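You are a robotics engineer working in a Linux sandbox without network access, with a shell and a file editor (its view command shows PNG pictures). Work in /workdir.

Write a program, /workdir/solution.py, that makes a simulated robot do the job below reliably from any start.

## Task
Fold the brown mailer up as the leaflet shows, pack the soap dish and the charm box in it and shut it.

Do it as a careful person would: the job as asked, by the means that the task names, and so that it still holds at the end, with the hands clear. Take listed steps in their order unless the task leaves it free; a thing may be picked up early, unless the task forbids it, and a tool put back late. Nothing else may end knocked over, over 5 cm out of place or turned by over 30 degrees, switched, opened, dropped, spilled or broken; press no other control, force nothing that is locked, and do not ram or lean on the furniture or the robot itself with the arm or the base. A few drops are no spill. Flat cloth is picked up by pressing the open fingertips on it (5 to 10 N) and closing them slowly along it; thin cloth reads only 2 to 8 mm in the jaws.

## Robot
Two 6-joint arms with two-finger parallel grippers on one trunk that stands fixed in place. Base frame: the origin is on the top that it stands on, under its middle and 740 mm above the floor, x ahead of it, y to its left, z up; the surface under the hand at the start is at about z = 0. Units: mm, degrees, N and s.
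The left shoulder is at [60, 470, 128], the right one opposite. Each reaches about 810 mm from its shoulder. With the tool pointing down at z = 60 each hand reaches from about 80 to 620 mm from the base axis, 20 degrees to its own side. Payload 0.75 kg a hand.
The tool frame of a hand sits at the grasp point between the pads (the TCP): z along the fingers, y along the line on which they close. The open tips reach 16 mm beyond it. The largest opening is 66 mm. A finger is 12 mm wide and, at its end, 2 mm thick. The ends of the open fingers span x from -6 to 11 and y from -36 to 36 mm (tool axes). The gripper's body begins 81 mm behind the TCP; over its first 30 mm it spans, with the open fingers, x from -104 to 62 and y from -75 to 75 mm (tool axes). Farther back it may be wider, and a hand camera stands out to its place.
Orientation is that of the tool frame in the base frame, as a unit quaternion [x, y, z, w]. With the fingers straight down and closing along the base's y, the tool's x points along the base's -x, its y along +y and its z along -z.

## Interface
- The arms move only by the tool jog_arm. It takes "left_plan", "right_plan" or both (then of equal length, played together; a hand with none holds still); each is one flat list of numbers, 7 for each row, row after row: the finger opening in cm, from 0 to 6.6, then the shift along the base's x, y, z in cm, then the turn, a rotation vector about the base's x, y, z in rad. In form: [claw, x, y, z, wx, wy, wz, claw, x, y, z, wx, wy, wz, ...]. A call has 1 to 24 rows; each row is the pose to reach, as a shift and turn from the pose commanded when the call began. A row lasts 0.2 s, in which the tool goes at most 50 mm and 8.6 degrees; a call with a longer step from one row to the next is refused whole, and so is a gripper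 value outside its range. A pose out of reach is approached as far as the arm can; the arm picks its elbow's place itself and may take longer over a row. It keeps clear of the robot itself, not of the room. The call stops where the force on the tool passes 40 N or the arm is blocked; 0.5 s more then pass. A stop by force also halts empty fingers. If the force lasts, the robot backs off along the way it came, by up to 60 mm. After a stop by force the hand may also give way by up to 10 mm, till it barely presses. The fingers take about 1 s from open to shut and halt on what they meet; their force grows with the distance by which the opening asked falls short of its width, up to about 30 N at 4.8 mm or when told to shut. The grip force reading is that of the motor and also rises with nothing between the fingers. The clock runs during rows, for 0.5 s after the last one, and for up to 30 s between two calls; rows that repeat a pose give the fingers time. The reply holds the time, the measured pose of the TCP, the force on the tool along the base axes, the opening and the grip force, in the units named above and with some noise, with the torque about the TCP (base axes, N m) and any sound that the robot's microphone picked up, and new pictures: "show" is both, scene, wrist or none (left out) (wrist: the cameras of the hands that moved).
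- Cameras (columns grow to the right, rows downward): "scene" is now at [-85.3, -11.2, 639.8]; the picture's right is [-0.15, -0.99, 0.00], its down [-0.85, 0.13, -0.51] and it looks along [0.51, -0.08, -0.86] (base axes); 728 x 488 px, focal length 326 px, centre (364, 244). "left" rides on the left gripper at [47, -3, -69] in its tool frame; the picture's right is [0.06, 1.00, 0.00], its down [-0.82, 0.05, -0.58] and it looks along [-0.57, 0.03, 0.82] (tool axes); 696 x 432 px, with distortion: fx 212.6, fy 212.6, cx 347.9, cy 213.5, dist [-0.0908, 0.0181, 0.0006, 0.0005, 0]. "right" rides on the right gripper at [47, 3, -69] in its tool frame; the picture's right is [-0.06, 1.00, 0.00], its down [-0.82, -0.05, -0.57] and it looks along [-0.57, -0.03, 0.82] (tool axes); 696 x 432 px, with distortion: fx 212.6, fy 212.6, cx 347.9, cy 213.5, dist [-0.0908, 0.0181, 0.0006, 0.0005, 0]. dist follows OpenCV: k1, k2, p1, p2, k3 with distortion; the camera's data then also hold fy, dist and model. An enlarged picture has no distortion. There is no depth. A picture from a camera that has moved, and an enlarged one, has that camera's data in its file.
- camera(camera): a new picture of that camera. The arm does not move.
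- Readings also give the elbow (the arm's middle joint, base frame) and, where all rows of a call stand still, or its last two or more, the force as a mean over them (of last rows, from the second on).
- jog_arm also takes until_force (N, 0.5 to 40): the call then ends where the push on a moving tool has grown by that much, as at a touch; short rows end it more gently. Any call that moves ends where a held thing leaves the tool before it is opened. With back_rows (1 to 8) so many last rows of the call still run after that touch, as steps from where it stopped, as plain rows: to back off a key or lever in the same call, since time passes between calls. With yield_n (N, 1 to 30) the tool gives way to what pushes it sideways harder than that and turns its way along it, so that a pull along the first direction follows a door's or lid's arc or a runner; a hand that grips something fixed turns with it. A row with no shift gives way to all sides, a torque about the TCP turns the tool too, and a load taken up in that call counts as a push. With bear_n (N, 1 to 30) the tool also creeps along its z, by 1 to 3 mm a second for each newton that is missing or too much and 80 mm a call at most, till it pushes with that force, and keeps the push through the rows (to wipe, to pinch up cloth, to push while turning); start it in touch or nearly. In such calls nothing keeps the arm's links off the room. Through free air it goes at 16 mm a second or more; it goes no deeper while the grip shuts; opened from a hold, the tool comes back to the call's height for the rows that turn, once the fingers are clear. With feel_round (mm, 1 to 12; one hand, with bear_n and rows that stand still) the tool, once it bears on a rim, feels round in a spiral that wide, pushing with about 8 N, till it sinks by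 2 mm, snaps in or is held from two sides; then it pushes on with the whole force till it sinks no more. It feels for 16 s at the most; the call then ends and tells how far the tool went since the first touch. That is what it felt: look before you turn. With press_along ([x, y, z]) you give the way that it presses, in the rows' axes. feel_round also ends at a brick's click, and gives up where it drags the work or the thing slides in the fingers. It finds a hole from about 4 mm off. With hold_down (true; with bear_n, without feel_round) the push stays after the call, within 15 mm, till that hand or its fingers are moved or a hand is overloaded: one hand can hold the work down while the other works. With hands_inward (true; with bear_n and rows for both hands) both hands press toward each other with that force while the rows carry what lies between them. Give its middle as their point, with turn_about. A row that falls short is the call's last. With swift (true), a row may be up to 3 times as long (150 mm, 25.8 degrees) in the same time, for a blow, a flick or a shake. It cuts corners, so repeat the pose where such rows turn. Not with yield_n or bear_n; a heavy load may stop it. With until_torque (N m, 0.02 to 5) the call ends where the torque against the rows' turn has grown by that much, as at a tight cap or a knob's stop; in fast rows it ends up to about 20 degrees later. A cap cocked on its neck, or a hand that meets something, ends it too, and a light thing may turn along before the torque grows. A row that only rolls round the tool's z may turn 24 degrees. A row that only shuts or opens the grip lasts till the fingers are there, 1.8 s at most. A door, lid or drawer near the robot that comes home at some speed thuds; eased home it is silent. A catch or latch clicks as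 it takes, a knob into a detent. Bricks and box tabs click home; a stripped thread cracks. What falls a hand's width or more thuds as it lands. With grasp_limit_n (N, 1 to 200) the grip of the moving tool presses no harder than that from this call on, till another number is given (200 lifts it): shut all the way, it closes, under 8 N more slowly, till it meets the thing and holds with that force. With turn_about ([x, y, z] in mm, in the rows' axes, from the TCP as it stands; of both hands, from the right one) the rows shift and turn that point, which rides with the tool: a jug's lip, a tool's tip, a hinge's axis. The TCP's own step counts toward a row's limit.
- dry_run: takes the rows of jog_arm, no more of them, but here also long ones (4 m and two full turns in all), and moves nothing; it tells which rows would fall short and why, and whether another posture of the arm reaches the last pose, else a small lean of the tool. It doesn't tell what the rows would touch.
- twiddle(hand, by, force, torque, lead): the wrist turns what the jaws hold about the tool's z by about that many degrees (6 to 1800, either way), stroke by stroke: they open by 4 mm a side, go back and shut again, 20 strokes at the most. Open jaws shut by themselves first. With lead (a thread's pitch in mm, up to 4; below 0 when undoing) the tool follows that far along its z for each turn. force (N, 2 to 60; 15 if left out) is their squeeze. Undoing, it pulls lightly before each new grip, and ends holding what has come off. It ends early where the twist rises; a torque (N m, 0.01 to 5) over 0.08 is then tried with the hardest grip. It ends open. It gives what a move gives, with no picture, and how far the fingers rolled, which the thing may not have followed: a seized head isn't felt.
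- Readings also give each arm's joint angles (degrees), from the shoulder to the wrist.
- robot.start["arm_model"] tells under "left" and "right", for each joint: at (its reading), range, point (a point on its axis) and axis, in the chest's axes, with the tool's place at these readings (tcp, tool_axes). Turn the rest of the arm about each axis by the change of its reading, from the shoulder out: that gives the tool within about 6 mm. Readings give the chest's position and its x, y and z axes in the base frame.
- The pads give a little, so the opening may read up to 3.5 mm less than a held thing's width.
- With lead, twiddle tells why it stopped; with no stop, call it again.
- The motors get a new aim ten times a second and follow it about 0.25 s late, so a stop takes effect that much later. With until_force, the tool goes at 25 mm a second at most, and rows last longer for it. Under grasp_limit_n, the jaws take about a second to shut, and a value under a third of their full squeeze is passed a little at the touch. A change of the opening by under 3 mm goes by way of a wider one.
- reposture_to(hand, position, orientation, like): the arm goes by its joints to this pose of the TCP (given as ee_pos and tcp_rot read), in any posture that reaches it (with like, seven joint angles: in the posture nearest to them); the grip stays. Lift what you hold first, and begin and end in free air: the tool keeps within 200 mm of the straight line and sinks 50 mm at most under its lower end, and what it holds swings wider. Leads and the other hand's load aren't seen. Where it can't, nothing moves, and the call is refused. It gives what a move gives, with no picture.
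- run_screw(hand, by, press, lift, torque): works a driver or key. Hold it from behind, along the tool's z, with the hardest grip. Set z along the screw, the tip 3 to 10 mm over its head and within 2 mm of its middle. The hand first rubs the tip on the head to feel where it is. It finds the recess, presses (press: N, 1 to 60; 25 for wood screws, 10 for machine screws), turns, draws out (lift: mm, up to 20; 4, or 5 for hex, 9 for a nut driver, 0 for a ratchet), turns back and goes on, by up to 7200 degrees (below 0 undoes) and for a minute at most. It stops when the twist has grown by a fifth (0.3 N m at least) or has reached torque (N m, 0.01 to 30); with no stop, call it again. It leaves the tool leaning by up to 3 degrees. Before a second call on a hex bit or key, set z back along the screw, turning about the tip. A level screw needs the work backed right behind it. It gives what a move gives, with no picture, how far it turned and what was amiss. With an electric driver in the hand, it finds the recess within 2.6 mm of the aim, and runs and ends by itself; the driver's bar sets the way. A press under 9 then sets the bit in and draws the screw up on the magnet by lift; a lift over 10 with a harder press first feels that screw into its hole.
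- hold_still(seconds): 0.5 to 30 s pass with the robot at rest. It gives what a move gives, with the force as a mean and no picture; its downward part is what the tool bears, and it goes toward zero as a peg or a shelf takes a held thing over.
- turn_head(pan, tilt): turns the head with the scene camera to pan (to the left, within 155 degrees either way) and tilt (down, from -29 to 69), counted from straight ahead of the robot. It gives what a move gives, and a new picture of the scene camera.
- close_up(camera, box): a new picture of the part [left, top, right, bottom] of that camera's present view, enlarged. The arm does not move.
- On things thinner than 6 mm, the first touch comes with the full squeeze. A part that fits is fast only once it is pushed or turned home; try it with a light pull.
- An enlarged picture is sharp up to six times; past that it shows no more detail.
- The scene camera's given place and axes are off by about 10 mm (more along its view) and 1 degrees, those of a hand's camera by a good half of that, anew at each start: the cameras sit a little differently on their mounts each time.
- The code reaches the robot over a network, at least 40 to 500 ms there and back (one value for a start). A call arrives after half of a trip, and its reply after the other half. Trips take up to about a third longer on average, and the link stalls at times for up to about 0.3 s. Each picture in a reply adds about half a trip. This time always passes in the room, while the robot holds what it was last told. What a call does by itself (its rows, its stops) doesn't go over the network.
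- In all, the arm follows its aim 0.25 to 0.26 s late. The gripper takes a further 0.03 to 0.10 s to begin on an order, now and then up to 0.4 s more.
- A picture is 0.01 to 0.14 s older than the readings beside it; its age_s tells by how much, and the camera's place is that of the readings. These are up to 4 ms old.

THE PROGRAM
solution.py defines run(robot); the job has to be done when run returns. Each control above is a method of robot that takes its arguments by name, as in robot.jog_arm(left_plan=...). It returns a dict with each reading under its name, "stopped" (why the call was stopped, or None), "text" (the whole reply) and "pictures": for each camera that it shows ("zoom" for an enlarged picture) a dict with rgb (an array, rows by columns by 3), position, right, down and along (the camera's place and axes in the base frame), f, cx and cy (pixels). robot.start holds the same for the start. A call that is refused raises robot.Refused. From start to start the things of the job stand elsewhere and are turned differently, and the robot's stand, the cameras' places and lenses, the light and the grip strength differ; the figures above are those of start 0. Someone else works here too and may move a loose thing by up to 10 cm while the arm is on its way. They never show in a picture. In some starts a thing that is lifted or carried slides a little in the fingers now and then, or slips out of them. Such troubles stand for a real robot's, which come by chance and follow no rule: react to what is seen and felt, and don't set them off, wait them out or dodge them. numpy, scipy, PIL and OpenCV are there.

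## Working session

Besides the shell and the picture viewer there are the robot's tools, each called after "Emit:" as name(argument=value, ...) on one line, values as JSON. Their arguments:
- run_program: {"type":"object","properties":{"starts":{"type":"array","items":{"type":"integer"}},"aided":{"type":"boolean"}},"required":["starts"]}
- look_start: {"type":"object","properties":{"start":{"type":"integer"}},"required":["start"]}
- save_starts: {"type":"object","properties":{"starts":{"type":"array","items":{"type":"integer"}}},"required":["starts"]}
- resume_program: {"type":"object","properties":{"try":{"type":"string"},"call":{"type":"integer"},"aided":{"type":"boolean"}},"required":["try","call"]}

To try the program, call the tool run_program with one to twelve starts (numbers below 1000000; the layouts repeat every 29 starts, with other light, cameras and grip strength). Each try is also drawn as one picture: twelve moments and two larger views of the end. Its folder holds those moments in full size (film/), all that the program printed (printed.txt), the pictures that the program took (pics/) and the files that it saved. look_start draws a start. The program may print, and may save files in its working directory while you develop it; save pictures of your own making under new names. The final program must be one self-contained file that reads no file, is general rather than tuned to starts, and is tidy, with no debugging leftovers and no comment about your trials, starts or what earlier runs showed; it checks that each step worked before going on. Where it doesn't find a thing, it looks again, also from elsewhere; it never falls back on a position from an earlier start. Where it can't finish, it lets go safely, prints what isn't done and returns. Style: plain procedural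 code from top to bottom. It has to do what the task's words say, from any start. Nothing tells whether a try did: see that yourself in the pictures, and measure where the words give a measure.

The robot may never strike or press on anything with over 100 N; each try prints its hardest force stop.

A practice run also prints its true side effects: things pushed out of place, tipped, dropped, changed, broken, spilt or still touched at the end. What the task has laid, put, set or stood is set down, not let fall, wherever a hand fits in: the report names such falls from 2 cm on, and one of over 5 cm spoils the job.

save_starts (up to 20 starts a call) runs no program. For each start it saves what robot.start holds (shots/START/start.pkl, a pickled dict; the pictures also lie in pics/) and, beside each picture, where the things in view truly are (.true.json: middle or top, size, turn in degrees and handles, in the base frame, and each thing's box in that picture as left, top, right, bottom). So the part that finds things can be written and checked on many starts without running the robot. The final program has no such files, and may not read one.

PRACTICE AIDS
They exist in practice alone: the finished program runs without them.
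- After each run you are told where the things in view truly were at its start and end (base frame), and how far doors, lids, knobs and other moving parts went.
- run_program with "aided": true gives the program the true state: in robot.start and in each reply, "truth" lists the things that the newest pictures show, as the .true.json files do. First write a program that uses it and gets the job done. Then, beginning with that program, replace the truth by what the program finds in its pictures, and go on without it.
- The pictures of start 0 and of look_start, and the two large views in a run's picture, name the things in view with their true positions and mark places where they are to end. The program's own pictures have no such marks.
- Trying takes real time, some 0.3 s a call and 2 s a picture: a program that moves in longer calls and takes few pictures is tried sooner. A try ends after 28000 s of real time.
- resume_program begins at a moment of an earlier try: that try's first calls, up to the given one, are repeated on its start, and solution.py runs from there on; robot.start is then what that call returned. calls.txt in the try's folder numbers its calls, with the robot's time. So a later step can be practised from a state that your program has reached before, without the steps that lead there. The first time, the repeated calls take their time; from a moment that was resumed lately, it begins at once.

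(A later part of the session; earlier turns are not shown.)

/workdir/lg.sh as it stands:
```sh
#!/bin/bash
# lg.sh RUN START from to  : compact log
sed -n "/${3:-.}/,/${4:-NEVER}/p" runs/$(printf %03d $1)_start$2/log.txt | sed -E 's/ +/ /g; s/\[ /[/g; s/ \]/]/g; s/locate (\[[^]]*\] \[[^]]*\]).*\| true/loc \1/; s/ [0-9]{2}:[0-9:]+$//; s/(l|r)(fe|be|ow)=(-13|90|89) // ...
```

```bash
cd /workdir && W=200 ./lg.sh 84 21 'MARK.*slid' '301 back' | tail -50; ls runs/084_start20/pics | tail -20; ls runs/084_start21/film; sed -n '330,346p' runs/084_start20/calls.txt | cut -c1-200
```

```text
 loc [258.7 -3.3 100.7] [-0.4 -0.7 0.] [9 1 3] front=80 back=82 back ear1=80 front ear1=91 | lbe=87 rbe=82 rfe=88 rlwg=-2 [(250, 1, 2, 101.0, 0)]
MARK 202 the ears t 362.4
 208 grip r[35.1 -60.2 35.] F[0 0 0]w2 Z=115 bw=81 fw=80 lbe=87 l=2 rbe=82 rfe=88 [(247, 0, 2, 101.0, 0)]
 209 tipped r[36.8 -49.8 51.5] F[-1 -2 0]w2 Z=114 bw=81 fw=88 lbe=87 low=2 l=2 rbe=82 rfe=88 [(246, 0, 12, 101.0, 8)]
 212 under l[203.2 -13.3 1.4] F[4 0 4]w60 r[37.1 -49.6 51.7] F[-2 -1 0]w2 Z=114 bw=81 fw=88 lbe=87 low=2 l=2 rbe=82 rfe=88 [(246, -1, 12, 101.0, 8)]
 215 set down l[197.3 -13.2 1.7] F[2 0 2]w60 r[36.3 -56.2 87.6] F[0 -1 -1]w30 Z=116 bw=81 fw=88 lbe=87 l=2 rbe=82 rfe=88 riw=2 row=4 rwt=3 [(248, -2, 3, 101.0, 1)]
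 218 scooped l[175.4 -11.4 24.8] F[3 1 0]w31 r[23.7 -17.8 3.6] F[-2 -3 18]w0 Z=114 bw=81 fw=88 lbe=87 l=2 rbe=82 rfe=88 riw=8 row=15 rwt=10 [(247, -4, 2, 101.0, 0)]
 219 grip l[167.7 -9. 30.2] F[-12 0 0]w2 r[22.2 -15.9 3.7] F[-5 -3 17]w0 Z=114 bw=80 fw=88 lbe=87 l=2 rbe=82 rfe=88 riw=23 row=10 rwt=14 [(245, -2, 2, 101.0, 0)]
 220 up l[91.6 -7.8 88.] F[5 3 -5]w2 r[21.3 -14.6 3.6] F[-4 -3 20]w0 bw=80 fw=88 lbe=86 riw=4 rlwg=-2 row=88 [(244, 0, 2, 101.0, 0)]
 222 free l[146.6 -12.6 132.1] F[-1 1 -1]w40 r[21.6 -14.7 3.5] F[-2 -2 20]w0 bw=80 fw=88 lbe=86 rbe=82 rfe=88 riw=9 rlwg=-2 row=47 [(244, 0, 2, 100.0, 0)]
MARK 222 side up t 407.9
 224 front l[69.1 -57.3 38.4] F[-2 -2 0]w0 r[21.6 -14.7 3.5] F[-3 -2 19]w0 Z=114 bw=80 fw=92 lbe=86 l=2 rbe=82 rfe=88 riw=9 row=47 [(244, 0, 2, 100.0, 0)]
 226 back l[51.7 51.6 192.] F[1 1 0]w0 r[21.8 -14.5 3.5] F[-3 -2 21]w0 Z=115 bw=92 fw=88 lbe=86 l=8 rbe=88 rfe=88 rlwg=-2 tf=-10 [(244, 0, 2, 100.0, 0)]
 231 rolled l[47.3 -15.1 53.6] F[3 1 2]w49 r[22. -14.6 3.3] F[-3 -2 21]w0 bw=84 fw=88 lbe=86 riw=22 rlwg=-2 rwt=84 [(244, -1, 2, 100.0, 0)]
 234 deep l[59.9 -5.3 11.7] F[2 1 2]w32 Z=115 bw=85 fw=88 l=4 riw=63 rlwg=-2 rwt=94 [(242, -1, 2, 101.0, 0)]
MARK 234 deep t 437.0
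 | stopped in row 3 (left hand): the held thing left the tool; the commanded pose is now the measured one
 239 squeezed l[90. -7.3 21.9] F[1 0 0]w12 Z=115 bw=85 fw=87 l=3 riw=102 rlwg=-2 rwt=77 [(240, -4, 2, 100.0, 0)]
 240 ('seated', 2) l[90.8 -7.6 10.9] F[0 1 4]w12 Z=115 bw=85 fw=87 l=3 riw=98 rlwg=-2 rwt=82 [(241, -4, 2, 100.0, 0)]
 anchor left [5.7 -3. 7.5]
 loc [248.8 -5.2 100.4] [-9.9 -2. -0.4] [11 3 2] front=87 back=84 outer1=92 | lbe=86 riw=97 rlwg=-2 rwt=82 [(241, -4, 2, 100.0, 0)]
MARK 245 a side wall t 449.6
 251 grip l[35. -57.9 38.9] F[0 -1 4]w2 Z=115 bw=85 fw=87 lbe=86 l=3 riw=97 rlwg=-2 rwt=82 [(240, -4, 2, 100.0, 0)]
 252 tipped l[36.8 -51.4 55.5] F[-1 0 0]w2 Z=116 bw=85 fw=87 l=3 riw=97 rlwg=-2 rwt=82 [(240, -4, 12, 101.0, 8)]
 255 under l[37. -51. 56.2] F[-2 0 -1]w2 r[204.7 -14.3 1.6] F[4 1 4]w60 bw=85 fw=87 lbe=86 riw=97 rwt=82 [(240, -4, 12, 101.0, 8)]
 258 set down l[34.7 -56.5 93.3] F[0 0 -2]w30 r[198.5 -14. 1.5] F[3 1 3]w60 Z=117 fw=88 lbe=86 liw=3 low=3 lwt=3 l=3 riw=97 rwt=82 [(238, -3, 3, 100.0, 1)]
 261 scooped l[25.7 -18. 1.9] F[-3 -3 17]w0 r[174.7 -10.5 24.7] F[2 2 -1]w30 bw=85 fw=88 lbe=86 liw=9 low=15 lwt=10 riw=97 rwt=82 [(237, -1, 2, 100.0, 0)]
 262 grip l[25.5 -17.5 2.2] F[-5 -2 14]w0 r[163.7 -9.4 29.] F[-10 -2 1]w2 bw=85 fw=88 lbe=86 liw=23 low=12 lwt=14 riw=97 rwt=82 [(236, -1, 2, 100.0, 0)]
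 263 up l[25.5 -17.1 3.6] F[-2 -2 18]w0 r[93. -10.8 89.9] F[4 3 -6]w2 fw=88 lbe=88 liw=5 low=84 riw=97 rwt=82 [(236, -2, 4, 100.0, 1)]
 265 free l[26.4 -17.2 2.] F[-2 -2 18]w0 r[149. -15.1 131.5] F[0 1 0]w40 bw=85 fw=88 lbe=87 liw=8 riw=97 rwt=82 [(236, -1, 2, 101.0, 0)]
MARK 265 side up t 496.3
 267 front l[26.4 -17.1 2.] F[-2 -2 18]w0 r[71.7 -60.2 39.6] F[-1 -6 0]w0 bw=85 fw=91 lbe=87 liw=8 low=45 riw=97 rwt=82 [(236, -1, 2, 101.0, 0)]
 269 back l[26.5 -17. 2.] F[-2 -1 19]w0 r[55. 46.6 195.4] F[2 3 -2]w0 Z=115 bw=91 fw=91 lbe=87 l=9 riw=97 rwt=82 tf=-9 [(236, -1, 2, 101.0, 0)]
 | stopped in row 15 (right hand): the arm was blocked (hand on something outside); the commanded pose is now the measured one
HITCH fold_side_wall a hand was stopped
 loc [257.8 22.2 113.] [9. 27.4 12.6] [11 2 5] front=91 back=89 outer-1=49 | lbe=87 liw=8 low=45 riw=97 rlwg=-2 rwt=82 [(246, 27, 2, 113.0, 0)]
MARK 279 a side wall t 522.3
MARK 281 side up t 530.1
 283 front l[25.4 -19.5 2.2] F[-3 -1 22]w0 r[72.6 -59.7 41.1] F[-2 -8 0]w0 Z=115 bw=91 fw=91 lbe=87 liw=8 low=44 l=4 riw=97 rwt=82 [(245, 28, 2, 112.0, 0)]
 285 back l[25.6 -19.3 2.2] F[-3 -1 20]w0 r[54. 46.7 197.6] F[1 3 -1]w0 Z=115 bw=91 fw=91 lbe=87 low=44 l=9 riw=97 rwt=82 tf=-9 [(244, 28, 2, 112.0, 0)]
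 | stopped in row 15 (right hand): the arm was blocked (hand on something outside); the commanded pose is now the measured one
HITCH fold_side_wall a hand was stopped
 loc [259.1 48.5 123.2] [1.2 26.3 10.2] [11 2 4] front=91 back=88 outer-1=50 | fw=87 lbe=87 liw=8 low=44 riw=97 rlwg=-2 rwt=82 [(248, 51, 2, 123.0, 0)]
MARK 295 a side wall t 556.4
MARK 297 side up t 563.7
 WARN right ['limit'] [49. 69. 11. 28. 105. 19.] at [68. -105. 46.]
 WARN right ['limit'] [50. 69. 11. 28. 105. 19.] at [68. -87.5 46.]
 299 front l[25.6 -19. 2.2] F[-2 0 23]w0 r[73.7 -57.4 40.2] F[0 -11 0]w0 bw=91 fw=91 lbe=87 liw=8 low=43 riw=97 rwt=82 [(245, 51, 2, 121.0, 0)]
 WARN right ['jump'] [50. 67. 11. 28. 106. 20.] at [68. -90. 60.]
 301 back l[25.6 -19. 2.2] F[-2 0 21]w0 r[54.5 47.6 198.9] F[1 3 -1]w0 Z=114 bw=91 fw=91 lbe=87 l=10 riw=97 rwt=82 tf=-8 [(245, 51, 2, 121.0, 0)]
382_left.json
382_left.png
383_right.json
383_right.png
385_scene.json
385_scene.png
386_left.json
386_left.png
387_right.json
387_right.png
389_scene.json
389_scene.png
390_left.json
390_left.png
391_right.json
391_right.png
392_scene.json
392_scene.png
395_scene.json
395_scene.png
00_0s.png
01_36s.png
02_60s.png
03_114s.png
04_181s.png
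05_219s.png
06_324s.png
07_405s.png
08_501s.png
09_588s.png
10_634s.png
11_645s.png
330 627.5 s camera
331 627.9 s camera
332 634.6 s jog_arm
333 635.7 s jog_arm
334 636.8 s jog_arm
335 638.4 s jog_arm
336 639.5 s jog_arm
337 640.6 s jog_arm
338 642.3 s jog_arm
339 644.8 s jog_arm
340 646.7 s jog_arm
341 651.2 s jog_arm
342 651.4 s camera
343 651.7 s camera
344 652.0 s camera
345 656.5 s jog_arm
346 656.7 s camera
```

View /workdir/runs/084_start20/film.png

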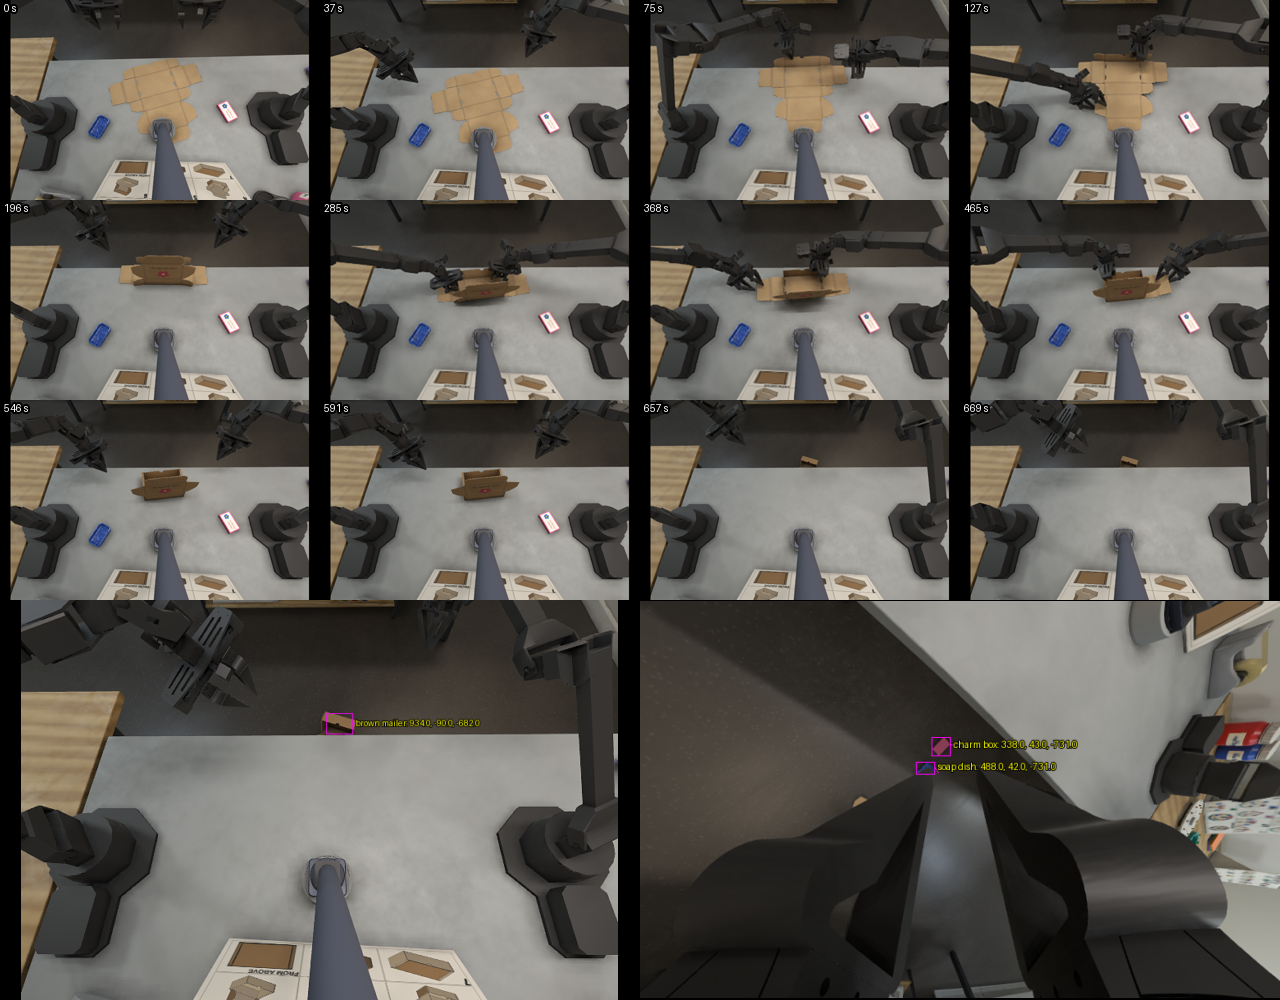

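```bash
cd /workdir && for s in 18; do echo == $s; W=180 ./lg.sh 84 $s 'inside.*charm' | tail -32; done; echo == 11;  W=180 ./lg.sh 84 11 'MARK.*front wall' | tail -42
```

```text
== 18
 inside {'soap dish': array([-40.9, 6.8, 1.4]), 'charm box': array([32.9, 4.5, -2.9])}
 loc [230. -0.2 90.7] [0.2 0.1 0.1] [17 21 20] front=92 back=85 | liw=98 llwg=4 lwt=81 riw=99 rlwg=-2 rwt=80 [(234, -4, 2, 90.0, 0)]
MARK 384 packed t 671.2
 390 grip r[-4.8 62.7 158.5] F[1 1 -1]w0 Z=115 bw=84 liw=98 llwg=4 lwt=81 riw=99 rlwg=-2 rwt=80 tf=-8 [(233, -4, 2, 90.0, 0)]
HITCH fold_wing a flap could not be gripped
 loc [228.5 -1.3 90.2] [-1.5 -1.1 -0.5] [20 22 22] front=92 back=85 wing1=-2 | liw=98 llwg=4 lwt=81 riw=99 rlwg=-2 rwt=80 [(233, -4, 2, 90.0, 0)]
MARK 396 a wing of the lid t 694.4
 403 grip r[-4.7 61.9 159.2] F[0 0 -2]w0 Z=115 bw=84 liw=98 llwg=4 lwt=81 riw=99 rlwg=-2 rwt=80 tf=-8 [(232, -4, 2, 90.0, 0)]
HITCH fold_wing a flap could not be gripped
 loc [227.9 -0.8 90.] [-0.6 0.4 -0.2] [20 23 22] front=92 back=85 wing1=-3 | liw=98 llwg=4 lwt=81 riw=99 rlwg=-2 rwt=80 [(232, -4, 2, 90.0, 0)]
MARK 409 a wing of the lid t 718.0
 414 grip r[-4.7 62.2 153.7] F[0 0 0]w0 Z=115 bw=84 liw=98 llwg=4 lwt=81 l=-2 riw=99 rlwg=-2 rwt=80 tf=-8 [(232, -4, 2, 90.0, 0)]
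HITCH fold_wing a flap could not be gripped
 loc [227.9 -1.1 89.9] [-0. -0.2 -0.1] [20 22 20] front=92 back=85 wing1=-4 | liw=98 llwg=4 lwt=81 riw=99 rlwg=-2 rwt=80 [(232, -4, 2, 90.0, 0)]
MARK 420 a wing of the lid t 740.2
 427 grip r[-4.3 61.3 156.2] F[0 -1 0]w0 Z=115 bw=84 liw=98 llwg=4 lwt=81 riw=99 rlwg=-2 rwt=80 tf=-8 [(232, -4, 2, 90.0, 0)]
HITCH fold_wing a flap could not be gripped
 loc [227.2 -1.1 89.7] [-0.7 -0.1 -0.2] [21 22 21] front=92 back=85 wing1=-3 | liw=98 llwg=4 lwt=81 riw=99 rlwg=-2 rwt=80 [(231, -5, 2, 90.0, 0)]
MARK 433 a wing of the lid t 764.5
 439 grip r[-5.1 62. 153.6] F[0 -1 1]w0 Z=115 bw=84 liw=98 llwg=4 lwt=81 l=-2 riw=99 rlwg=-2 rwt=80 tf=-8 [(231, -5, 2, 90.0, 0)]
HITCH fold_wing a flap could not be gripped
 loc [227.5 -1.1 89.7] [0.3 0. -0.1] [20 22 21] front=92 back=85 wing1=-1 | liw=98 llwg=4 lwt=81 riw=99 rlwg=-2 rwt=80 [(231, -5, 2, 90.0, 0)]
MARK 445 a wing of the lid t 787.6
 445 trouble liw=98 llwg=4 lwt=81 riw=99 rlwg=-2 rwt=80 [(231, -5, 2, 90.0, 0)]
 448 end liw=98 llwg=4 lwt=81 riw=99 rlwg=-2 rwt=80 [(231, -5, 2, 90.0, 0)]
== 11
MARK 62 the front wall t 121.5
 64 down l[129.4 -5.3 4.4] F[1 0 2]w0 r[127.5 -6. 4.5] F[6 0 18]w0 fw=86 lfe=-7 rfe=-7 [(321, 9, 2, 88.0, 0)]
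 65 slid l[129.3 -6.2 3.8] F[0 -2 -1]w0 r[121.8 -0.4 4.6] F[0 4 11]w0 fw=86 lfe=-7 rfe=-7 [(323, 7, 2, 88.0, 0)]
 anchor left [0.9 2.1 6.1]
 loc [324.6 5.3 88.2] [0.6 5.3 -1.8] [3 1 2] front=86 back=-1 | fw=86 lfe=-7 rfe=-7 [(324, 6, 2, 88.0, 0)]
 76 grip r[36.8 -59.8 36.3] F[1 1 1]w2 fw=86 lfe=-7 rfe=-7 [(325, 6, 2, 88.0, 0)]
 77 tipped r[40. -51.8 69.2] F[-3 -2 0]w2 fw=89 lfe=-7 rfe=-7 [(323, 5, 29, 88.0, 7)]
 80 under l[119. 180.5 1.] F[3 1 2]w60 r[39.6 -51.2 70.] F[-3 -1 0]w2 Z=12 fw=89 lfe=-7 rfe=-7 [(323, 5, 30, 88.0, 7)]
 83 set down l[113.9 180.3 1.1] F[2 0 2]w60 r[35.5 -57.5 88.] F[0 0 0]w30 Z=13 fw=86 lfe=-7 rfe=-7 rlwg=2 [(323, 5, 3, 89.0, 2)]
 86 scooped l[95.9 180.7 17.5] F[4 2 0]w31 r[24.7 169.2 8.2] F[-1 -1 18]w0 rlwg=43 [(323, 4, 2, 89.0, 0)]
 87 grip l[90.6 180.5 20.2] F[-3 0 3]w2 r[24.8 169.2 8.] F[-1 -2 18]w0 rlwg=50 [(323, 4, 2, 89.0, 0)]
MARK 90 gripped t 179.1
 91 swung l[105.6 31.7 114.6] F[5 3 8]w2 r[71.6 -9.5 5.] F[-1 0 15]w0 Z=114 bw=94 fw=86 lfe=-7 l=7 rlwg=15 [(327, 4, 2, 88.0, 0)]
 93 over l[103.2 -23.9 89.] F[2 2 3]w2 r[162.9 -10.4 75.1] F[-2 -1 0]w0 Z=80 lfe=-7 l=4 rfe=-7 rlwg=-19 [(328, 3, 2, 88.0, 0)]
 96 pressed l[101.7 -36.7 77.1] F[2 2 4]w2 r[62.2 20.2 31.9] F[-1 5 19]w0 Z=64 bw=143 lbe=-11 lfe=-7 l=7 rbe=-11 rfe=-7 rlwg=-26 [(329, 2, 2, 88.0, 0)]
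 97 dwelt l[101.1 -38.9 73.7] F[1 1 0]w2 r[63.1 17.7 28.6] F[-6 3 14]w0 Z=60 bw=148 lbe=-28 lfe=-7 rbe=-28 rfe=-7 rlwg=-27 [(329, 2, 2, 88.0, 0)]
 99 back l[104.6 37.3 116.6] F[-2 -3 1]w2 Z=113 l=2 rfe=-7 rlwg=-8 [(324, 3, 2, 88.0, 0)]
 101 free l[157.9 52.7 153.5] F[-2 -2 1]w31 Z=115 [(324, 3, 2, 87.0, 0)]
 loc [324.1 2.6 87.2] [-0.4 -2.8 -1.] [8 1 3] front=86 back=87 wing1=-3 | lfe=-7 rfe=-7 [(324, 3, 2, 87.0, 0)]
MARK 106 the back wall t 223.8
 seen soap dish [177.1 261.2 10.6] [178.6 261.4 9.6]
 | stopped in row 8 (left hand): the force on the tool passed its limit at 44 N (the readings are from after the stop); the commanded pose is now the measured one
 110 trouble l[233.1 155.1 59.1] F[-1 0 2]w0 lfe=-7 rbe=-10 rfe=-7 [(347, 4, 2, 94.0, 0)]
 113 end lfe=-7 rbe=-10 [(347, 4, 2, 94.0, 0)]
```

```bash
cd /workdir && for s in 12; do echo == $s; W=180 ./lg.sh 84 $s 'inside.*charm' | tail -52; done; grep -c "stopped in" runs/084_start*/log.txt; grep -h "HITCH" runs/084_start*/log.txt | sort | uniq -c
```

```text
== 12
 inside {'soap dish': array([-38.9, 4.3, 2.]), 'charm box': array([33.3, 2.5, -3.])}
 loc [216. 61. 91.1] [-0.1 -0.1 -0.] [12 22 23] front=94 back=90 | Z=115 liw=96 lwt=83 riw=96 rwt=84 [(213, 62, 2, 91.0, 0)]
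MARK 404 packed t 773.0
 411 grip r[-8.7 60.3 158.1] F[-1 -1 0]w2 Z=116 bw=91 liw=96 lwt=83 l=-2 riw=96 rwt=84 tf=-6 [(209, 62, 2, 91.0, 0)]
 418 dwelt l[45.3 45.1 120.] F[2 0 0]w0 r[-6.5 59.4 157.7] F[-1 2 1]w2 Z=115 bw=91 fw=91 lwt=83 riw=96 rlwg=165 rwt=84 tf=-6 [(208, 61, 2, 92.0, 0)]
 421 wing l[141.9 -8.6 128.9] F[-1 0 0]w0 Z=115 bw=91 fw=91 lwt=83 riw=96 rlwg=98 rwt=84 tf=-6 [(208, 60, 2, 92.0, 0)]
 loc [211. 58.3 92.] [-5.1 -2.7 0.9] [12 21 24] front=94 back=91 wing1=74 | liw=96 lwt=83 riw=96 rlwg=98 rwt=84 [(208, 60, 2, 92.0, 0)]
MARK 425 a wing of the lid t 817.4
 431 grip l[-4.2 61. 157.7] F[-2 -1 0]w2 Z=115 bw=91 liw=96 lwt=83 l=-2 riw=96 rlwg=98 rwt=84 tf=-5 [(203, 61, 2, 92.0, 0)]
 438 dwelt l[-2.3 59.7 157.5] F[-2 2 5]w2 r[39.7 45.5 121.9] F[2 0 1]w0 Z=115 bw=91 fw=91 liw=96 llwg=168 lwt=83 riw=96 rlwg=98 rwt=84 tf=-6 [(202, 63, 2, 92.0, 0)]
 441 wing r[139.4 -12.9 129.5] F[-2 -1 -1]w0 Z=115 bw=91 fw=91 liw=96 llwg=100 lwt=83 rlwg=98 rwt=84 tf=-6 [(202, 63, 2, 92.0, 0)]
 loc [205.5 61.4 92.6] [-5.5 3. 0.7] [12 20 23] front=94 back=91 wing-1=99 | fw=91 liw=96 llwg=100 lwt=83 riw=96 rlwg=98 rwt=84 [(202, 63, 2, 92.0, 0)]
MARK 445 a wing of the lid t 862.0
 448 holding l[84. -38.3 62.3] F[4 1 19]w0 Z=116 bw=91 fw=91 liw=96 lwt=83 riw=96 rlwg=98 rwt=84 tf=-6 [(202, 63, 2, 92.0, 0)]
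 455 grip l[83.6 -38.4 62.3] F[2 -1 17]w0 r[10.2 58.5 199.9] F[-1 0 0]w2 Z=116 bw=91 fw=91 llwg=100 lwt=83 l=-3 riw=96 rlwg=98 rwt=84 [(202, 62, 2, 92.0, 0)]
 456 30 l[83.5 -38.3 62.3] F[1 0 19]w0 r[9.1 38.1 197.2] F[4 -1 2]w2 Z=116 bw=91 fw=91 llwg=100 lwt=83 l=2 riw=96 rlwg=98 rwt=84 tf=24 [(201, 63, 2, 92.0, 0)]
 457 60 l[83.5 -38.1 62.2] F[2 0 17]w0 r[8.5 34. 187.2] F[4 0 2]w2 Z=116 bw=91 fw=91 liw=96 llwg=100 lwt=83 riw=96 rlwg=98 rwt=84 tf=58 [(201, 63, 2, 91.0, 0)]
 458 84 l[83.5 -38. 62.2] F[1 0 17]w0 r[8.1 44.6 175.3] F[1 -2 4]w2 Z=115 bw=87 fw=91 liw=96 llwg=100 lwt=83 l=-3 riw=96 rlwg=98 rwt=84 tf=89 [(201, 63, 2, 91.0, 0)]
 460 tuck l[83.4 -38. 62.2] F[0 0 18]w0 r[31.7 -0.3 210.7] F[2 3 0]w30 Z=115 bw=87 fw=91 llwg=100 lwt=83 l=2 riw=95 rlwg=98 rwt=84 tf=51 [(200, 63, 2, 91.0, 0)]
MARK 460 creased t 898.4
 464 (1, 56) l[83.4 -38. 62.2] F[0 0 17]w0 r[10.9 27.2 196.] F[0 1 1]w46 Z=115 bw=87 fw=91 llwg=100 lwt=83 l=4 riw=95 rlwg=98 rwt=84 tf=58 [(200, 63, 2, 91.0, 0)]
 465 (4, 75) l[83.4 -38. 62.2] F[0 0 17]w0 r[10.8 15.5 184.6] F[0 1 2]w46 Z=115 bw=87 fw=91 liw=96 llwg=100 lwt=83 l=8 riw=95 rlwg=98 rwt=84 tf=72 [(200, 63, 2, 91.0, 0)]
 466 (8, 95) l[83.4 -38. 62.2] F[0 0 16]w0 r[11.1 7.3 170.1] F[-1 0 4]w46 Z=115 bw=87 fw=91 liw=96 llwg=100 lwt=83 l=12 riw=95 rlwg=98 rwt=84 tf=88 [(200, 63, 2, 91.0, 0)]
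 467 (10, 108) l[83.4 -38. 62.2] F[0 0 17]w0 r[11.4 7.2 162.] F[-2 0 4]w46 Z=115 bw=87 fw=91 liw=96 llwg=100 lwt=83 l=13 riw=95 rlwg=98 rwt=84 tf=100 [(200, 63, 2, 91.0, 0)]
 468 (11, 116) l[83.4 -38. 62.2] F[0 0 17]w0 r[11. 7.1 157.3] F[0 0 6]w46 Z=114 bw=87 fw=91 liw=96 llwg=100 lwt=83 l=14 riw=95 rlwg=98 rwt=84 tf=106 [(200, 63, 2, 91.0, 0)]
MARK 468 bent t 909.8
 469 pinched l[83.4 -38. 62.2] F[1 0 17]w0 r[11. 30.2 156.7] F[0 0 5]w36 Z=115 bw=87 fw=91 liw=96 llwg=100 lwt=83 l=12 riw=95 rlwg=98 rwt=84 tf=111 [(200, 63, 2, 91.0, 0)]
 470 16 l[83.4 -38. 62.2] F[1 0 17]w0 r[11.4 1.9 149.4] F[3 2 1]w34 Z=114 bw=91 fw=91 liw=96 llwg=100 lwt=83 l=13 riw=95 rlwg=98 rwt=84 tf=116 [(200, 63, 2, 91.0, 0)]
 471 25 l[83.4 -38. 62.2] F[1 0 17]w0 r[11.8 -11.9 142.8] F[4 2 5]w35 Z=111 bw=91 fw=91 liw=96 llwg=100 lwt=83 l=21 riw=95 rlwg=98 rwt=84 tf=112 [(200, 63, 2, 91.0, 0)]
 472 37 l[83.4 -38. 62.2] F[1 0 16]w0 r[11.9 -29.7 128.5] F[3 0 5]w34 Z=105 fw=91 liw=96 llwg=100 lwt=83 l=35 riw=95 rlwg=98 rwt=84 tf=107 [(200, 63, 2, 91.0, 0)]
 473 50 l[83.4 -37.9 62.2] F[0 1 17]w0 r[13.3 -42.1 107.] F[1 -1 3]w34 Z=95 fw=91 liw=96 llwg=100 lwt=83 l=50 riw=95 rlwg=98 rwt=84 tf=107 [(200, 63, 2, 91.0, 0)]
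 | stopped in row 1 (right hand): the held thing left the tool; the commanded pose is now the measured one
 474 60 l[83.3 -37.9 62.6] F[2 1 3]w0 r[13. -26.2 113.2] F[1 -1 3]w34 Z=95 fw=91 liw=96 llwg=100 lwt=83 l=50 riw=95 rlwg=98 rwt=84 tf=107 [(200, 63, 2, 91.0, 0)]
 475 68 l[83.2 -37.9 62.8] F[1 0 2]w0 r[10.7 -51.6 80.8] F[7 1 11]w39 Z=86 fw=91 liw=96 llwg=100 lwt=83 l=61 riw=95 rlwg=98 rwt=84 tf=104 [(200, 63, 2, 91.0, 0)]
MARK 475 entered t 919.3
 476 68 l[83.1 -37.9 62.7] F[0 0 2]w0 r[9.5 -13.9 92.1] F[-2 -3 2]w50 Z=77 fw=91 liw=96 llwg=100 lwt=83 l=71 riw=95 rlwg=98 rwt=84 tf=74 [(192, 63, 2, 90.0, 0)]
 477 72 l[83.1 -38.1 62.6] F[0 0 3]w0 r[9.3 -11.7 86.5] F[-2 0 2]w63 Z=74 fw=91 liw=96 llwg=100 lwt=83 l=75 riw=95 rlwg=98 rwt=84 tf=64 [(192, 63, 2, 90.0, 0)]
 478 80 l[83.1 -38.1 62.6] F[0 0 1]w0 r[9.1 -14. 79.6] F[-2 0 3]w63 Z=69 fw=91 liw=96 llwg=100 lwt=83 l=80 riw=95 rlwg=98 rwt=84 tf=64 [(193, 63, 2, 90.0, 0)]
 479 88 l[83.3 -38.3 62.5] F[2 -1 3]w0 r[9.3 -14.1 78.3] F[8 2 14]w63 Z=69 fw=91 liw=96 llwg=100 lwt=83 l=80 riw=95 rlwg=98 rwt=84 tf=64 [(193, 63, 2, 90.0, 0)]
 480 pressed l[83.4 -38.4 62.5] F[1 -1 2]w0 r[9.2 -14.1 77.9] F[7 3 21]w63 Z=69 fw=91 liw=96 llwg=101 lwt=83 l=80 riw=95 rlwg=98 rwt=84 tf=64 [(193, 63, 2, 90.0, 0)]
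 482 off l[83.4 -38.5 62.7] F[0 0 2]w0 r[9. -18.8 145.7] F[0 0 -1]w62 Z=95 bw=91 fw=91 llwg=100 lwt=83 l=50 riw=95 rlwg=98 rwt=84 tf=64 [(196, 62, 2, 91.0, 0)]
 loc [200.7 62. 91.8] [-4.7 0.7 -0.8] [11 6 7] front=94 back=91 lid=50 tuck=66 | Z=95 liw=96 llwg=100 lwt=83 l=50 riw=95 rlwg=98 rwt=84 tf=64 [(196, 62, 2, 92.0, 0)]
 488 trouble Z=95 fw=91 liw=96 llwg=100 lwt=83 l=50 riw=95 rlwg=98 rwt=84 tf=64 [(196, 62, 2, 92.0, 0)]
 491 end Z=95 fw=91 liw=96 llwg=100 lwt=83 l=50 riw=95 rlwg=98 rwt=84 tf=64 [(196, 62, 2, 92.0, 0)]
runs/084_start11/log.txt:1
runs/084_start12/log.txt:8
runs/084_start13/log.txt:3
runs/084_start18/log.txt:2
runs/084_start2/log.txt:2
runs/084_start20/log.txt:4
runs/084_start21/log.txt:8
runs/084_start22/log.txt:1
runs/084_start4/log.txt:4
runs/084_start5/log.txt:4
runs/084_start7/log.txt:10
runs/084_start8/log.txt:2
      1 HITCH fold_side_wall a finger did not get under a flap
      6 HITCH fold_side_wall a hand was stopped
      3 HITCH fold_side_wall the tabs did not click home
      7 HITCH fold_wing a flap could not be gripped
      1 HITCH raise_back_wall a hand was stopped
```

```bash
cd /workdir && for s in 2 4 5 7 12; do echo == $s; W=170 ./lg.sh 84 $s | grep -B3 -A1 HITCH | grep -v MARK | cut -c1-170; done
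```

```text
== 2
 213 grip l[164.4 -6.2 30.6] F[-13 -1 0]w2 r[22.7 -15.2 2.5] F[-9 -4 16]w0 Z=114 bw=82 fw=89 lbe=87 lfe=88 rbe=80 riw=22 row=12 rwt=13 [(233, -5, 2, 92.0, 0)]
 214 up l[89.6 -9.8 92.2] F[4 3 -9]w2 r[22.4 -14.9 4.1] F[-3 -2 21]w0 bw=81 fw=89 lbe=87 lfe=88 low=2 rbe=88 riw=4 rlwg=-4 row=86 [(233, -4, 4, 92.0, 1)]
 | stopped in row 4 (right hand): the force on the tool passed its limit at 40 N (the readings are from after the stop); the commanded pose is now the measured one
HITCH fold_side_wall a hand was stopped
 loc [228.5 -17. 90.7] [-6.5 -15.7 -1.2] [10 3 2] front=91 back=80 outer1=48 | lbe=87 lfe=87 rbe=80 riw=8 rlwg=-4 row=46 [(233, -18, 2, 90.0, 0)]
== 4
 227 back l[52.8 44.4 197.8] F[3 1 0]w0 r[23.8 -13.4 3.5] F[-3 -1 18]w0 Z=115 bw=92 fw=88 lfe=88 l=6 rbe=88 rfe=88 [(248, -4, 2, 99.0, 0)]
 232 rolled l[38.3 -13.6 87.6] F[10 5 28]w48 r[24. -13.3 3.3] F[-3 -2 19]w0 Z=115 bw=82 fw=88 lfe=88 rbe=96 rfe=110 riw=43 row=91 rwt=24 [(248, -4, 2, 99.0, 0)]
 | stopped in row 9 (left hand): the force on the tool passed its limit at 40 N (the readings are from after the stop); the commanded pose is now the measured one
HITCH fold_side_wall a hand was stopped
 loc [247.7 -8.1 98.6] [-7.4 -5.4 -0.7] [11 4 1] front=90 back=83 outer1=50 | lfe=88 rbe=82 rfe=88 riw=34 row=51 rwt=45 [(249, -8, 2, 98.0, 0)]
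--
 loc [252.3 -4.6 100.4] [-0.2 -0.1 -0.] [13 25 19] front=93 back=86 | liw=99 llwg=2 lwt=80 riw=99 rlwg=-2 rwt=80 [(254, -4, 2, 99.0, 0)]
 376 grip r[-5.1 62.1 158.5] F[0 0 0]w0 Z=111 bw=84 liw=99 llwg=2 lwt=80 l=-3 riw=99 rlwg=-2 rwt=80 tf=15 [(268, 32, 10, 95.0, 9)]
HITCH fold_wing a flap could not be gripped
 loc [264.9 29.9 94.3] [12.6 34.5 -6.1] [10 25 11] front=93 back=86 wing1=-4 | Z=115 liw=99 llwg=2 lwt=80 riw=99 rlwg=-2 rwt=80 [(266, 31, 2, 94.0, 0)]
== 5
== 7
== 12
 76 grip r[33.3 -58.6 40.8] F[0 0 5]w2 fw=87 lfe=-7 rfe=-7 [(324, 7, 2, 88.0, 0)]
 77 tipped r[38.7 -50.9 75.2] F[-3 -2 -1]w2 fw=88 lfe=-7 rfe=-7 [(322, 4, 30, 88.0, 7)]
 | stopped in row 7 (left hand): the force on the tool passed its limit at 40 N (the readings are from after the stop); the commanded pose is now the measured one
HITCH raise_back_wall a hand was stopped
 loc [325.2 -1.7 86.1] [-1.4 -7.1 -1.3] [4 2 2] front=87 back=-1 wing1=-6 | fw=86 lfe=-7 rfe=-7 [(322, -1, 2, 86.0, 0)]
--
 264 grip l[35. -59.1 40.7] F[0 0 2]w2 Z=115 bw=87 fw=86 lbe=72 lfe=88 riw=96 rwt=84 [(227, 3, 2, 89.0, 0)]
 265 tipped l[34.4 -51.6 56.5] F[-2 -2 0]w2 Z=116 bw=87 fw=87 lfe=88 riw=96 rwt=84 [(226, 2, 11, 89.0, 8)]
 269 under l[34.9 -51.3 57.3] F[-1 -1 -1]w2 r[209. -12.1 2.9] F[12 3 12]w60 bw=87 fw=87 lbe=72 lfe=88 riw=96 rwt=84 [(226, 2, 11, 89.0, 8)]
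HITCH fold_side_wall a finger did not get under a flap
 loc [227.6 9.5 88.3] [-3. 5.1 -0.9] [12 4 2] front=90 back=87 outer-1=0 | lbe=72 lfe=88 riw=96 rwt=84 [(224, 9, 2, 89.0, 0)]
--
 281 grip l[32.6 -53.4 34.5] F[0 0 1]w2 Z=115 bw=87 fw=88 lbe=72 lfe=88 riw=96 rwt=84 [(220, 9, 2, 89.0, 0)]
 282 tipped l[36.2 -50.2 51.6] F[-3 -1 -2]w2 Z=118 bw=87 fw=89 lfe=88 riw=96 rwt=84 [(222, 12, 13, 88.0, 7)]
 | stopped in row 7 (right hand): the force on the tool passed its limit at 40 N (the readings are from after the stop); the commanded pose is now the measured one
HITCH fold_side_wall a hand was stopped
 loc [222.2 15.7 89.2] [-5.3 6.2 0.9] [12 4 2] front=90 back=87 outer-1=0 | lbe=72 lfe=88 riw=96 rwt=84 [(220, 15, 2, 89.0, 0)]
--
 316 back l[22.3 -15.5 1.9] F[-3 -1 21]w0 r[56.3 54.3 196.9] F[3 2 -1]w0 Z=115 bw=91 fw=91 lbe=87 lfe=88 l=7 riw=96 rwt=84 tf=-6 [(215, 16, 2, 89.0, 0)]
 321 rolled l[23. -15.6 1.8] F[-2 -2 21]w0 r[41.3 -10.7 89.2] F[17 6 32]w48 fw=91 lbe=104 lfe=104 liw=16 low=91 lwt=16 riw=96 rwt=84 [(215, 17, 2, 89.0, 0)]
 | stopped in row 8 (right hand): the force on the tool passed its limit at 41 N (the readings are from after the stop); the commanded pose is now the measured one
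HITCH fold_side_wall a hand was stopped
 anchor right [4.9 1.1 4.4]
```

```bash
cd /workdir && for s in 2 5 7 22 4 8 13; do echo == $s; W=200 ./lg.sh 84 $s 'inside.*charm' | grep -E 'inside|dwelt|wing-?1=| 60 | 68 |pressed|lid=' | sed -E 's/(liw|riw|lwt|rwt|bw|fw)=[0-9]+ //g; s/l\[8[0-9. -]*\] F\[[-0-9 ]*\]w0 //; s/loc \[[^]]*\] \[[^]]*\] \[[^]]*\]/loc/; s/array//g' | cut -c1-130; done
```

```text
== 2
 inside {'soap dish': ([-40. , 7.4, 0.1]), 'charm box': ([32.4, 5.2, -1.3])}
 354 dwelt l[40.7 44.4 121.5] F[1 -1 0]w0 r[0.2 61.5 156.3] F[-2 3 3]w2 Z=115 rlwg=162 [(207, -23, 2, 90.0, 0)]
 loc front=93 back=91 wing1=78 | rlwg=96 [(207, -23, 2, 90.0, 0)]
 374 dwelt l[-5.4 58. 156.9] F[1 3 5]w2 r[43. 42.2 121.7] F[2 -1 0]w0 Z=115 llwg=167 rlwg=96 [(201, -22, 2, 91.0, 0)]
 loc front=93 back=92 wing-1=89 | llwg=99 rlwg=96 [(201, -22, 2, 91.0, 0)]
 393 60 r[8.1 34.6 185.4] F[1 0 3]w2 Z=115 llwg=99 l=-4 rlwg=96 tf=62 [(202, -23, 2, 91.0, 0)]
 410 60 r[8.5 -47.8 87.4] F[0 -2 3]w35 Z=90 llwg=99 l=57 rlwg=96 tf=116 [(202, -24, 2, 90.0, 0)]
 411 68 r[8.8 -50.8 73.7] F[0 0 1]w35 Z=83 llwg=99 l=64 rlwg=96 tf=116 [(202, -24, 2, 90.0, 0)]
 412 68 r[8.6 -14. 93.1] F[-1 0 2]w51 Z=83 llwg=99 l=65 rlwg=96 tf=106 [(202, -24, 2, 90.0, 0)]
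 416 pressed r[9.2 -18. 61.2] F[-2 0 10]w62 Z=58 llwg=99 l=91 rlwg=96 tf=88 [(202, -24, 2, 90.0, 0)]
 loc front=91 back=93 lid=97 tuck=70 | Z=58 llwg=99 l=91 rlwg=96 [(203, -24, 2, 91.0, 0)]
== 5
 inside {'soap dish': ([-41.3, 1.5, 1.8]), 'charm box': ([35.3, 5.5, -2.9])}
 381 dwelt l[44. 46.3 116.] F[2 -1 -1]w0 r[-1.9 61.6 156.4] F[-2 1 3]w2 Z=115 rlwg=166 [(219, -2, 2, 89.0, 0)]
 loc front=87 back=92 wing1=74 | rlwg=98 [(219, -2, 2, 89.0, 0)]
 402 dwelt l[-6. 60.8 158.8] F[0 2 0]w2 r[43.1 45.4 122.3] F[2 -1 0]w0 Z=116 llwg=161 rlwg=98 [(210, -1, 2, 89.0, 0)]
 loc front=87 back=92 wing-1=75 | llwg=95 rlwg=98 [(209, -1, 2, 89.0, 0)]
 422 60 r[10.9 31.3 186.6] F[2 0 0]w2 Z=116 llwg=95 rlwg=98 tf=55 [(210, -2, 2, 89.0, 0)]
 439 60 r[6. -47.5 91.8] F[1 0 2]w34 Z=90 llwg=95 l=56 rlwg=98 tf=110 [(210, -2, 2, 89.0, 0)]
 440 68 r[6.2 -50.7 78.5] F[0 0 1]w34 Z=84 llwg=95 l=64 rlwg=98 tf=110 [(210, -2, 2, 89.0, 0)]
 441 68 r[4.7 -15.6 99.1] F[-1 0 2]w50 Z=84 llwg=95 l=63 rlwg=98 tf=99 [(210, -2, 2, 89.0, 0)]
 445 pressed r[4.9 -19.9 61.8] F[-2 0 9]w62 Z=58 llwg=95 l=91 rlwg=98 tf=88 [(210, -2, 2, 89.0, 0)]
 loc front=87 back=92 lid=95 tuck=75 | Z=58 llwg=95 l=91 rlwg=98 [(210, -2, 2, 89.0, 0)]
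== 7
 inside {'soap dish': ([-39.3, 5.4, 1.6]), 'charm box': ([35.4, 5. , -2.2])}
 375 dwelt l[41.2 48.6 120.8] F[2 -1 0]w0 r[-1.5 58.1 155.4] F[-2 1 2]w2 Z=115 llwg=-2 rlwg=172 [(212, 2, 2, 90.0, 0)]
 loc front=92 back=91 wing1=68 | llwg=-2 rlwg=102 [(212, 2, 2, 90.0, 0)]
 396 dwelt l[-4.4 60.2 154.5] F[-1 3 4]w2 r[42.9 45.7 121.4] F[2 -2 -1]w0 Z=115 llwg=172 rlwg=102 [(207, 3, 2, 91.0, 0)]
 loc front=91 back=92 wing-1=78 | llwg=102 rlwg=102 [(207, 3, 2, 91.0, 0)]
 414 60 r[7.9 32.6 186.6] F[-2 1 1]w2 Z=115 llwg=102 l=-2 rlwg=102 tf=58 [(207, 2, 2, 91.0, 0)]
 431 60 r[7.4 -45.7 85.6] F[1 0 1]w32 Z=87 llwg=102 l=62 rlwg=102 tf=116 [(207, 1, 2, 91.0, 0)]
 432 68 r[7.4 -35.7 86.5] F[-1 -3 1]w36 Z=82 llwg=102 l=67 rlwg=102 tf=108 [(206, 1, 1, 90.0, 0)]
 433 68 r[8.2 -9.8 97.5] F[-1 -2 2]w51 Z=84 llwg=102 l=65 rlwg=102 tf=103 [(203, 2, 2, 89.0, 0)]
 437 pressed r[7.2 -13.1 75.1] F[5 2 20]w63 Z=68 llwg=105 l=81 rlwg=102 tf=97 [(204, 2, 2, 89.0, 0)]
 loc front=92 back=91 lid=92 tuck=90 | Z=58 llwg=107 l=91 rlwg=102 [(204, 1, 2, 89.0, 0)]
== 22
 inside {'soap dish': ([-37.2, 6.2, 1.3]), 'charm box': ([35.3, 6.1, -2.8])}
 347 dwelt l[42. 46.4 120.9] F[2 0 0]w0 r[-4.7 59.3 153.6] F[-1 2 8]w2 Z=115 rlwg=169 tf=-5 [(221, -3, 2, 91.0, 0)]
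 loc front=92 back=90 wing1=93 | rlwg=100 [(221, -3, 2, 91.0, 0)]
 366 dwelt l[-3.2 60.8 155.3] F[-1 1 4]w2 r[44.1 44.4 119.1] F[1 -1 0]w0 Z=115 llwg=166 rlwg=100 tf=-5 [(215, 0, 2, 92.0, 0)]
 loc front=92 back=90 wing-1=95 | llwg=98 rlwg=100 [(215, 0, 2, 92.0, 0)]
 386 60 r[11.5 32.5 184.4] F[3 1 0]w2 Z=116 llwg=98 rlwg=100 tf=56 [(215, 0, 2, 92.0, 0)]
 402 60 r[10.5 -50.4 86.4] F[0 -1 2]w34 Z=87 llwg=98 l=60 rlwg=100 tf=107 [(215, 0, 2, 92.0, 0)]
 403 68 r[10.8 -52.7 71.7] F[1 -1 3]w34 Z=80 llwg=98 l=68 rlwg=100 tf=107 [(215, 0, 2, 92.0, 0)]
 404 68 r[8.8 -14.3 91.1] F[-2 -1 1]w50 Z=80 llwg=98 l=68 rlwg=100 tf=104 [(215, 0, 2, 92.0, 0)]
 408 pressed r[8.5 -18.2 61.4] F[0 -1 11]w63 Z=58 llwg=98 l=91 rlwg=100 tf=88 [(215, 0, 2, 92.0, 0)]
 loc front=91 back=92 lid=100 tuck=90 | Z=58 llwg=98 l=91 rlwg=100 [(215, 0, 2, 92.0, 0)]
== 4
 inside {'soap dish': ([-38.7, 7.5, 1.1]), 'charm box': ([33.1, 6.1, -1.7])}
 loc front=93 back=86 wing1=-4 | Z=115 llwg=2 rlwg=-2 [(266, 31, 2, 94.0, 0)]
 394 dwelt l[44. 43.8 117.1] F[1 -1 -1]w0 r[-5.5 57.8 155.9] F[3 4 4]w2 Z=115 llwg=2 l=6 rlwg=172 tf=7 [(270, 31, 2, 93.0, 0)]
 loc front=93 back=86 wing1=89 | llwg=2 rlwg=102 [(270, 31, 2, 93.0, 0)]
 413 dwelt l[-5.4 55.1 156.1] F[1 3 5]w2 r[38.7 44. 121.7] F[2 -1 0]w0 Z=115 llwg=172 l=5 rlwg=102 tf=7 [(275, 34, 2, 95.0, 0)]
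 loc front=93 back=87 wing-1=45 | llwg=102 rlwg=102 [(275, 34, 2, 95.0, 0)]
 434 dwelt l[-5.3 59.8 158.] F[-1 2 0]w2 r[37.4 47.7 123.5] F[3 0 0]w0 Z=116 llwg=170 l=5 rlwg=102 tf=7 [(274, 38, 2, 97.0, 0)]
 loc front=92 back=87 wing-1=67 | llwg=102 rlwg=102 [(274, 38, 2, 97.0, 0)]
 454 60 r[13. 36.7 185.3] F[1 2 0]w2 Z=115 llwg=102 l=5 rlwg=102 tf=58 [(276, 36, 2, 98.0, 0)]
 469 60 r[12. -48.2 87.3] F[1 -1 3]w35 Z=89 llwg=102 l=57 rlwg=102 tf=116 [(276, 36, 2, 98.0, 0)]
 470 68 r[12.3 -50.9 74.] F[-1 0 2]w35 Z=83 llwg=102 l=65 rlwg=102 tf=116 [(275, 36, 2, 98.0, 0)]
 471 68 r[9.2 -12.6 91.5] F[-3 -2 3]w51 Z=81 llwg=102 l=66 rlwg=102 tf=105 [(275, 36, 2, 98.0, 0)]
 475 pressed r[6.2 -16.9 74.5] F[5 4 20]w63 Z=68 llwg=103 l=81 rlwg=102 tf=98 [(276, 36, 2, 98.0, 0)]
 loc front=93 back=92 lid=84 tuck=117 | llwg=102 rlwg=102 [(276, 36, 2, 98.0, 0)]
== 8
 inside {'soap dish': ([-39.8, 9.1, 1.1]), 'charm box': ([34.7, 3.2, -2.9])}
 351 dwelt l[42.1 42.5 117.8] F[2 -2 -1]w0 r[-4.7 54.1 157.8] F[1 3 1]w2 Z=116 rlwg=172 [(224, 1, 2, 91.0, 0)]
 loc front=92 back=89 wing1=104 | rlwg=102 [(223, 0, 2, 91.0, 0)]
 371 dwelt l[-6.5 58.8 156.1] F[2 1 4]w2 r[40.6 43.9 120.9] F[1 0 0]w0 Z=115 llwg=167 rlwg=102 [(220, 1, 2, 91.0, 0)]
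 loc front=92 back=89 wing-1=94 | llwg=99 rlwg=102 [(220, 0, 2, 91.0, 0)]
 389 60 r[9.7 35.2 187.] F[1 0 1]w2 Z=115 llwg=99 l=-2 rlwg=102 tf=60 [(221, -1, 2, 91.0, 0)]
 404 60 r[9.3 -46.8 88.6] F[0 -2 3]w34 Z=88 llwg=99 l=58 rlwg=102 tf=111 [(221, -1, 2, 91.0, 0)]
 405 68 r[9.8 -49.6 73.3] F[0 -1 3]w34 Z=81 llwg=99 l=67 rlwg=102 tf=111 [(221, -1, 2, 91.0, 0)]
 406 68 r[10.6 -11.5 92.2] F[-1 -1 2]w51 Z=81 llwg=99 l=67 rlwg=102 tf=104 [(221, -1, 2, 91.0, 0)]
 410 pressed r[9.2 -15.4 75.7] F[7 4 26]w62 Z=69 llwg=99 l=80 rlwg=102 tf=98 [(221, -1, 2, 91.0, 0)]
 loc front=92 back=91 lid=80 tuck=84 | Z=69 llwg=99 l=80 rlwg=102 tf=98 [(221, -1, 2, 91.0, 0)]
== 13
 inside {'soap dish': ([-39.3, 7.6, 1.8]), 'charm box': ([34.3, 6.3, -1.5])}
 366 dwelt l[42.8 45.3 119.8] F[2 -1 0]w0 r[0.9 56.8 153.7] F[-1 2 2]w2 Z=115 rlwg=172 [(227, -8, 2, 90.0, 0)]
 loc front=91 back=90 wing1=102 | rlwg=102 [(227, -8, 2, 90.0, 0)]
 387 dwelt l[-0.9 54.9 155.6] F[-1 2 1]w2 r[40.1 43.3 122.] F[2 -2 1]w0 Z=115 llwg=172 rlwg=102 [(225, -5, 2, 90.0, 0)]
 loc front=92 back=89 wing-1=102 | llwg=102 rlwg=102 [(225, -5, 2, 90.0, 0)]
 405 60 r[9.5 40.3 184.7] F[3 -1 3]w2 Z=115 llwg=102 l=-2 rlwg=102 tf=62 [(225, -4, 2, 90.0, 0)]
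 420 60 r[11. -46.1 83.2] F[1 -2 3]w34 Z=87 llwg=102 l=60 rlwg=102 tf=116 [(224, -4, 2, 90.0, 0)]
 421 68 r[11.2 -47.8 69.] F[0 -2 3]w34 Z=80 llwg=102 l=68 rlwg=102 tf=116 [(224, -4, 2, 90.0, 0)]
 422 68 r[10.3 -11.5 90.5] F[-2 -2 2]w50 Z=81 llwg=102 l=67 rlwg=102 tf=104 [(224, -4, 2, 90.0, 0)]
 426 pressed r[8.2 -12.5 73.7] F[3 3 21]w63 Z=68 llwg=103 l=81 rlwg=102 tf=98 [(224, -4, 2, 90.0, 0)]
 loc front=91 back=92 lid=81 tuck=85 | Z=69 llwg=102 l=80 rlwg=102 tf=98 [(224, -3, 2, 90.0, 0)]
```

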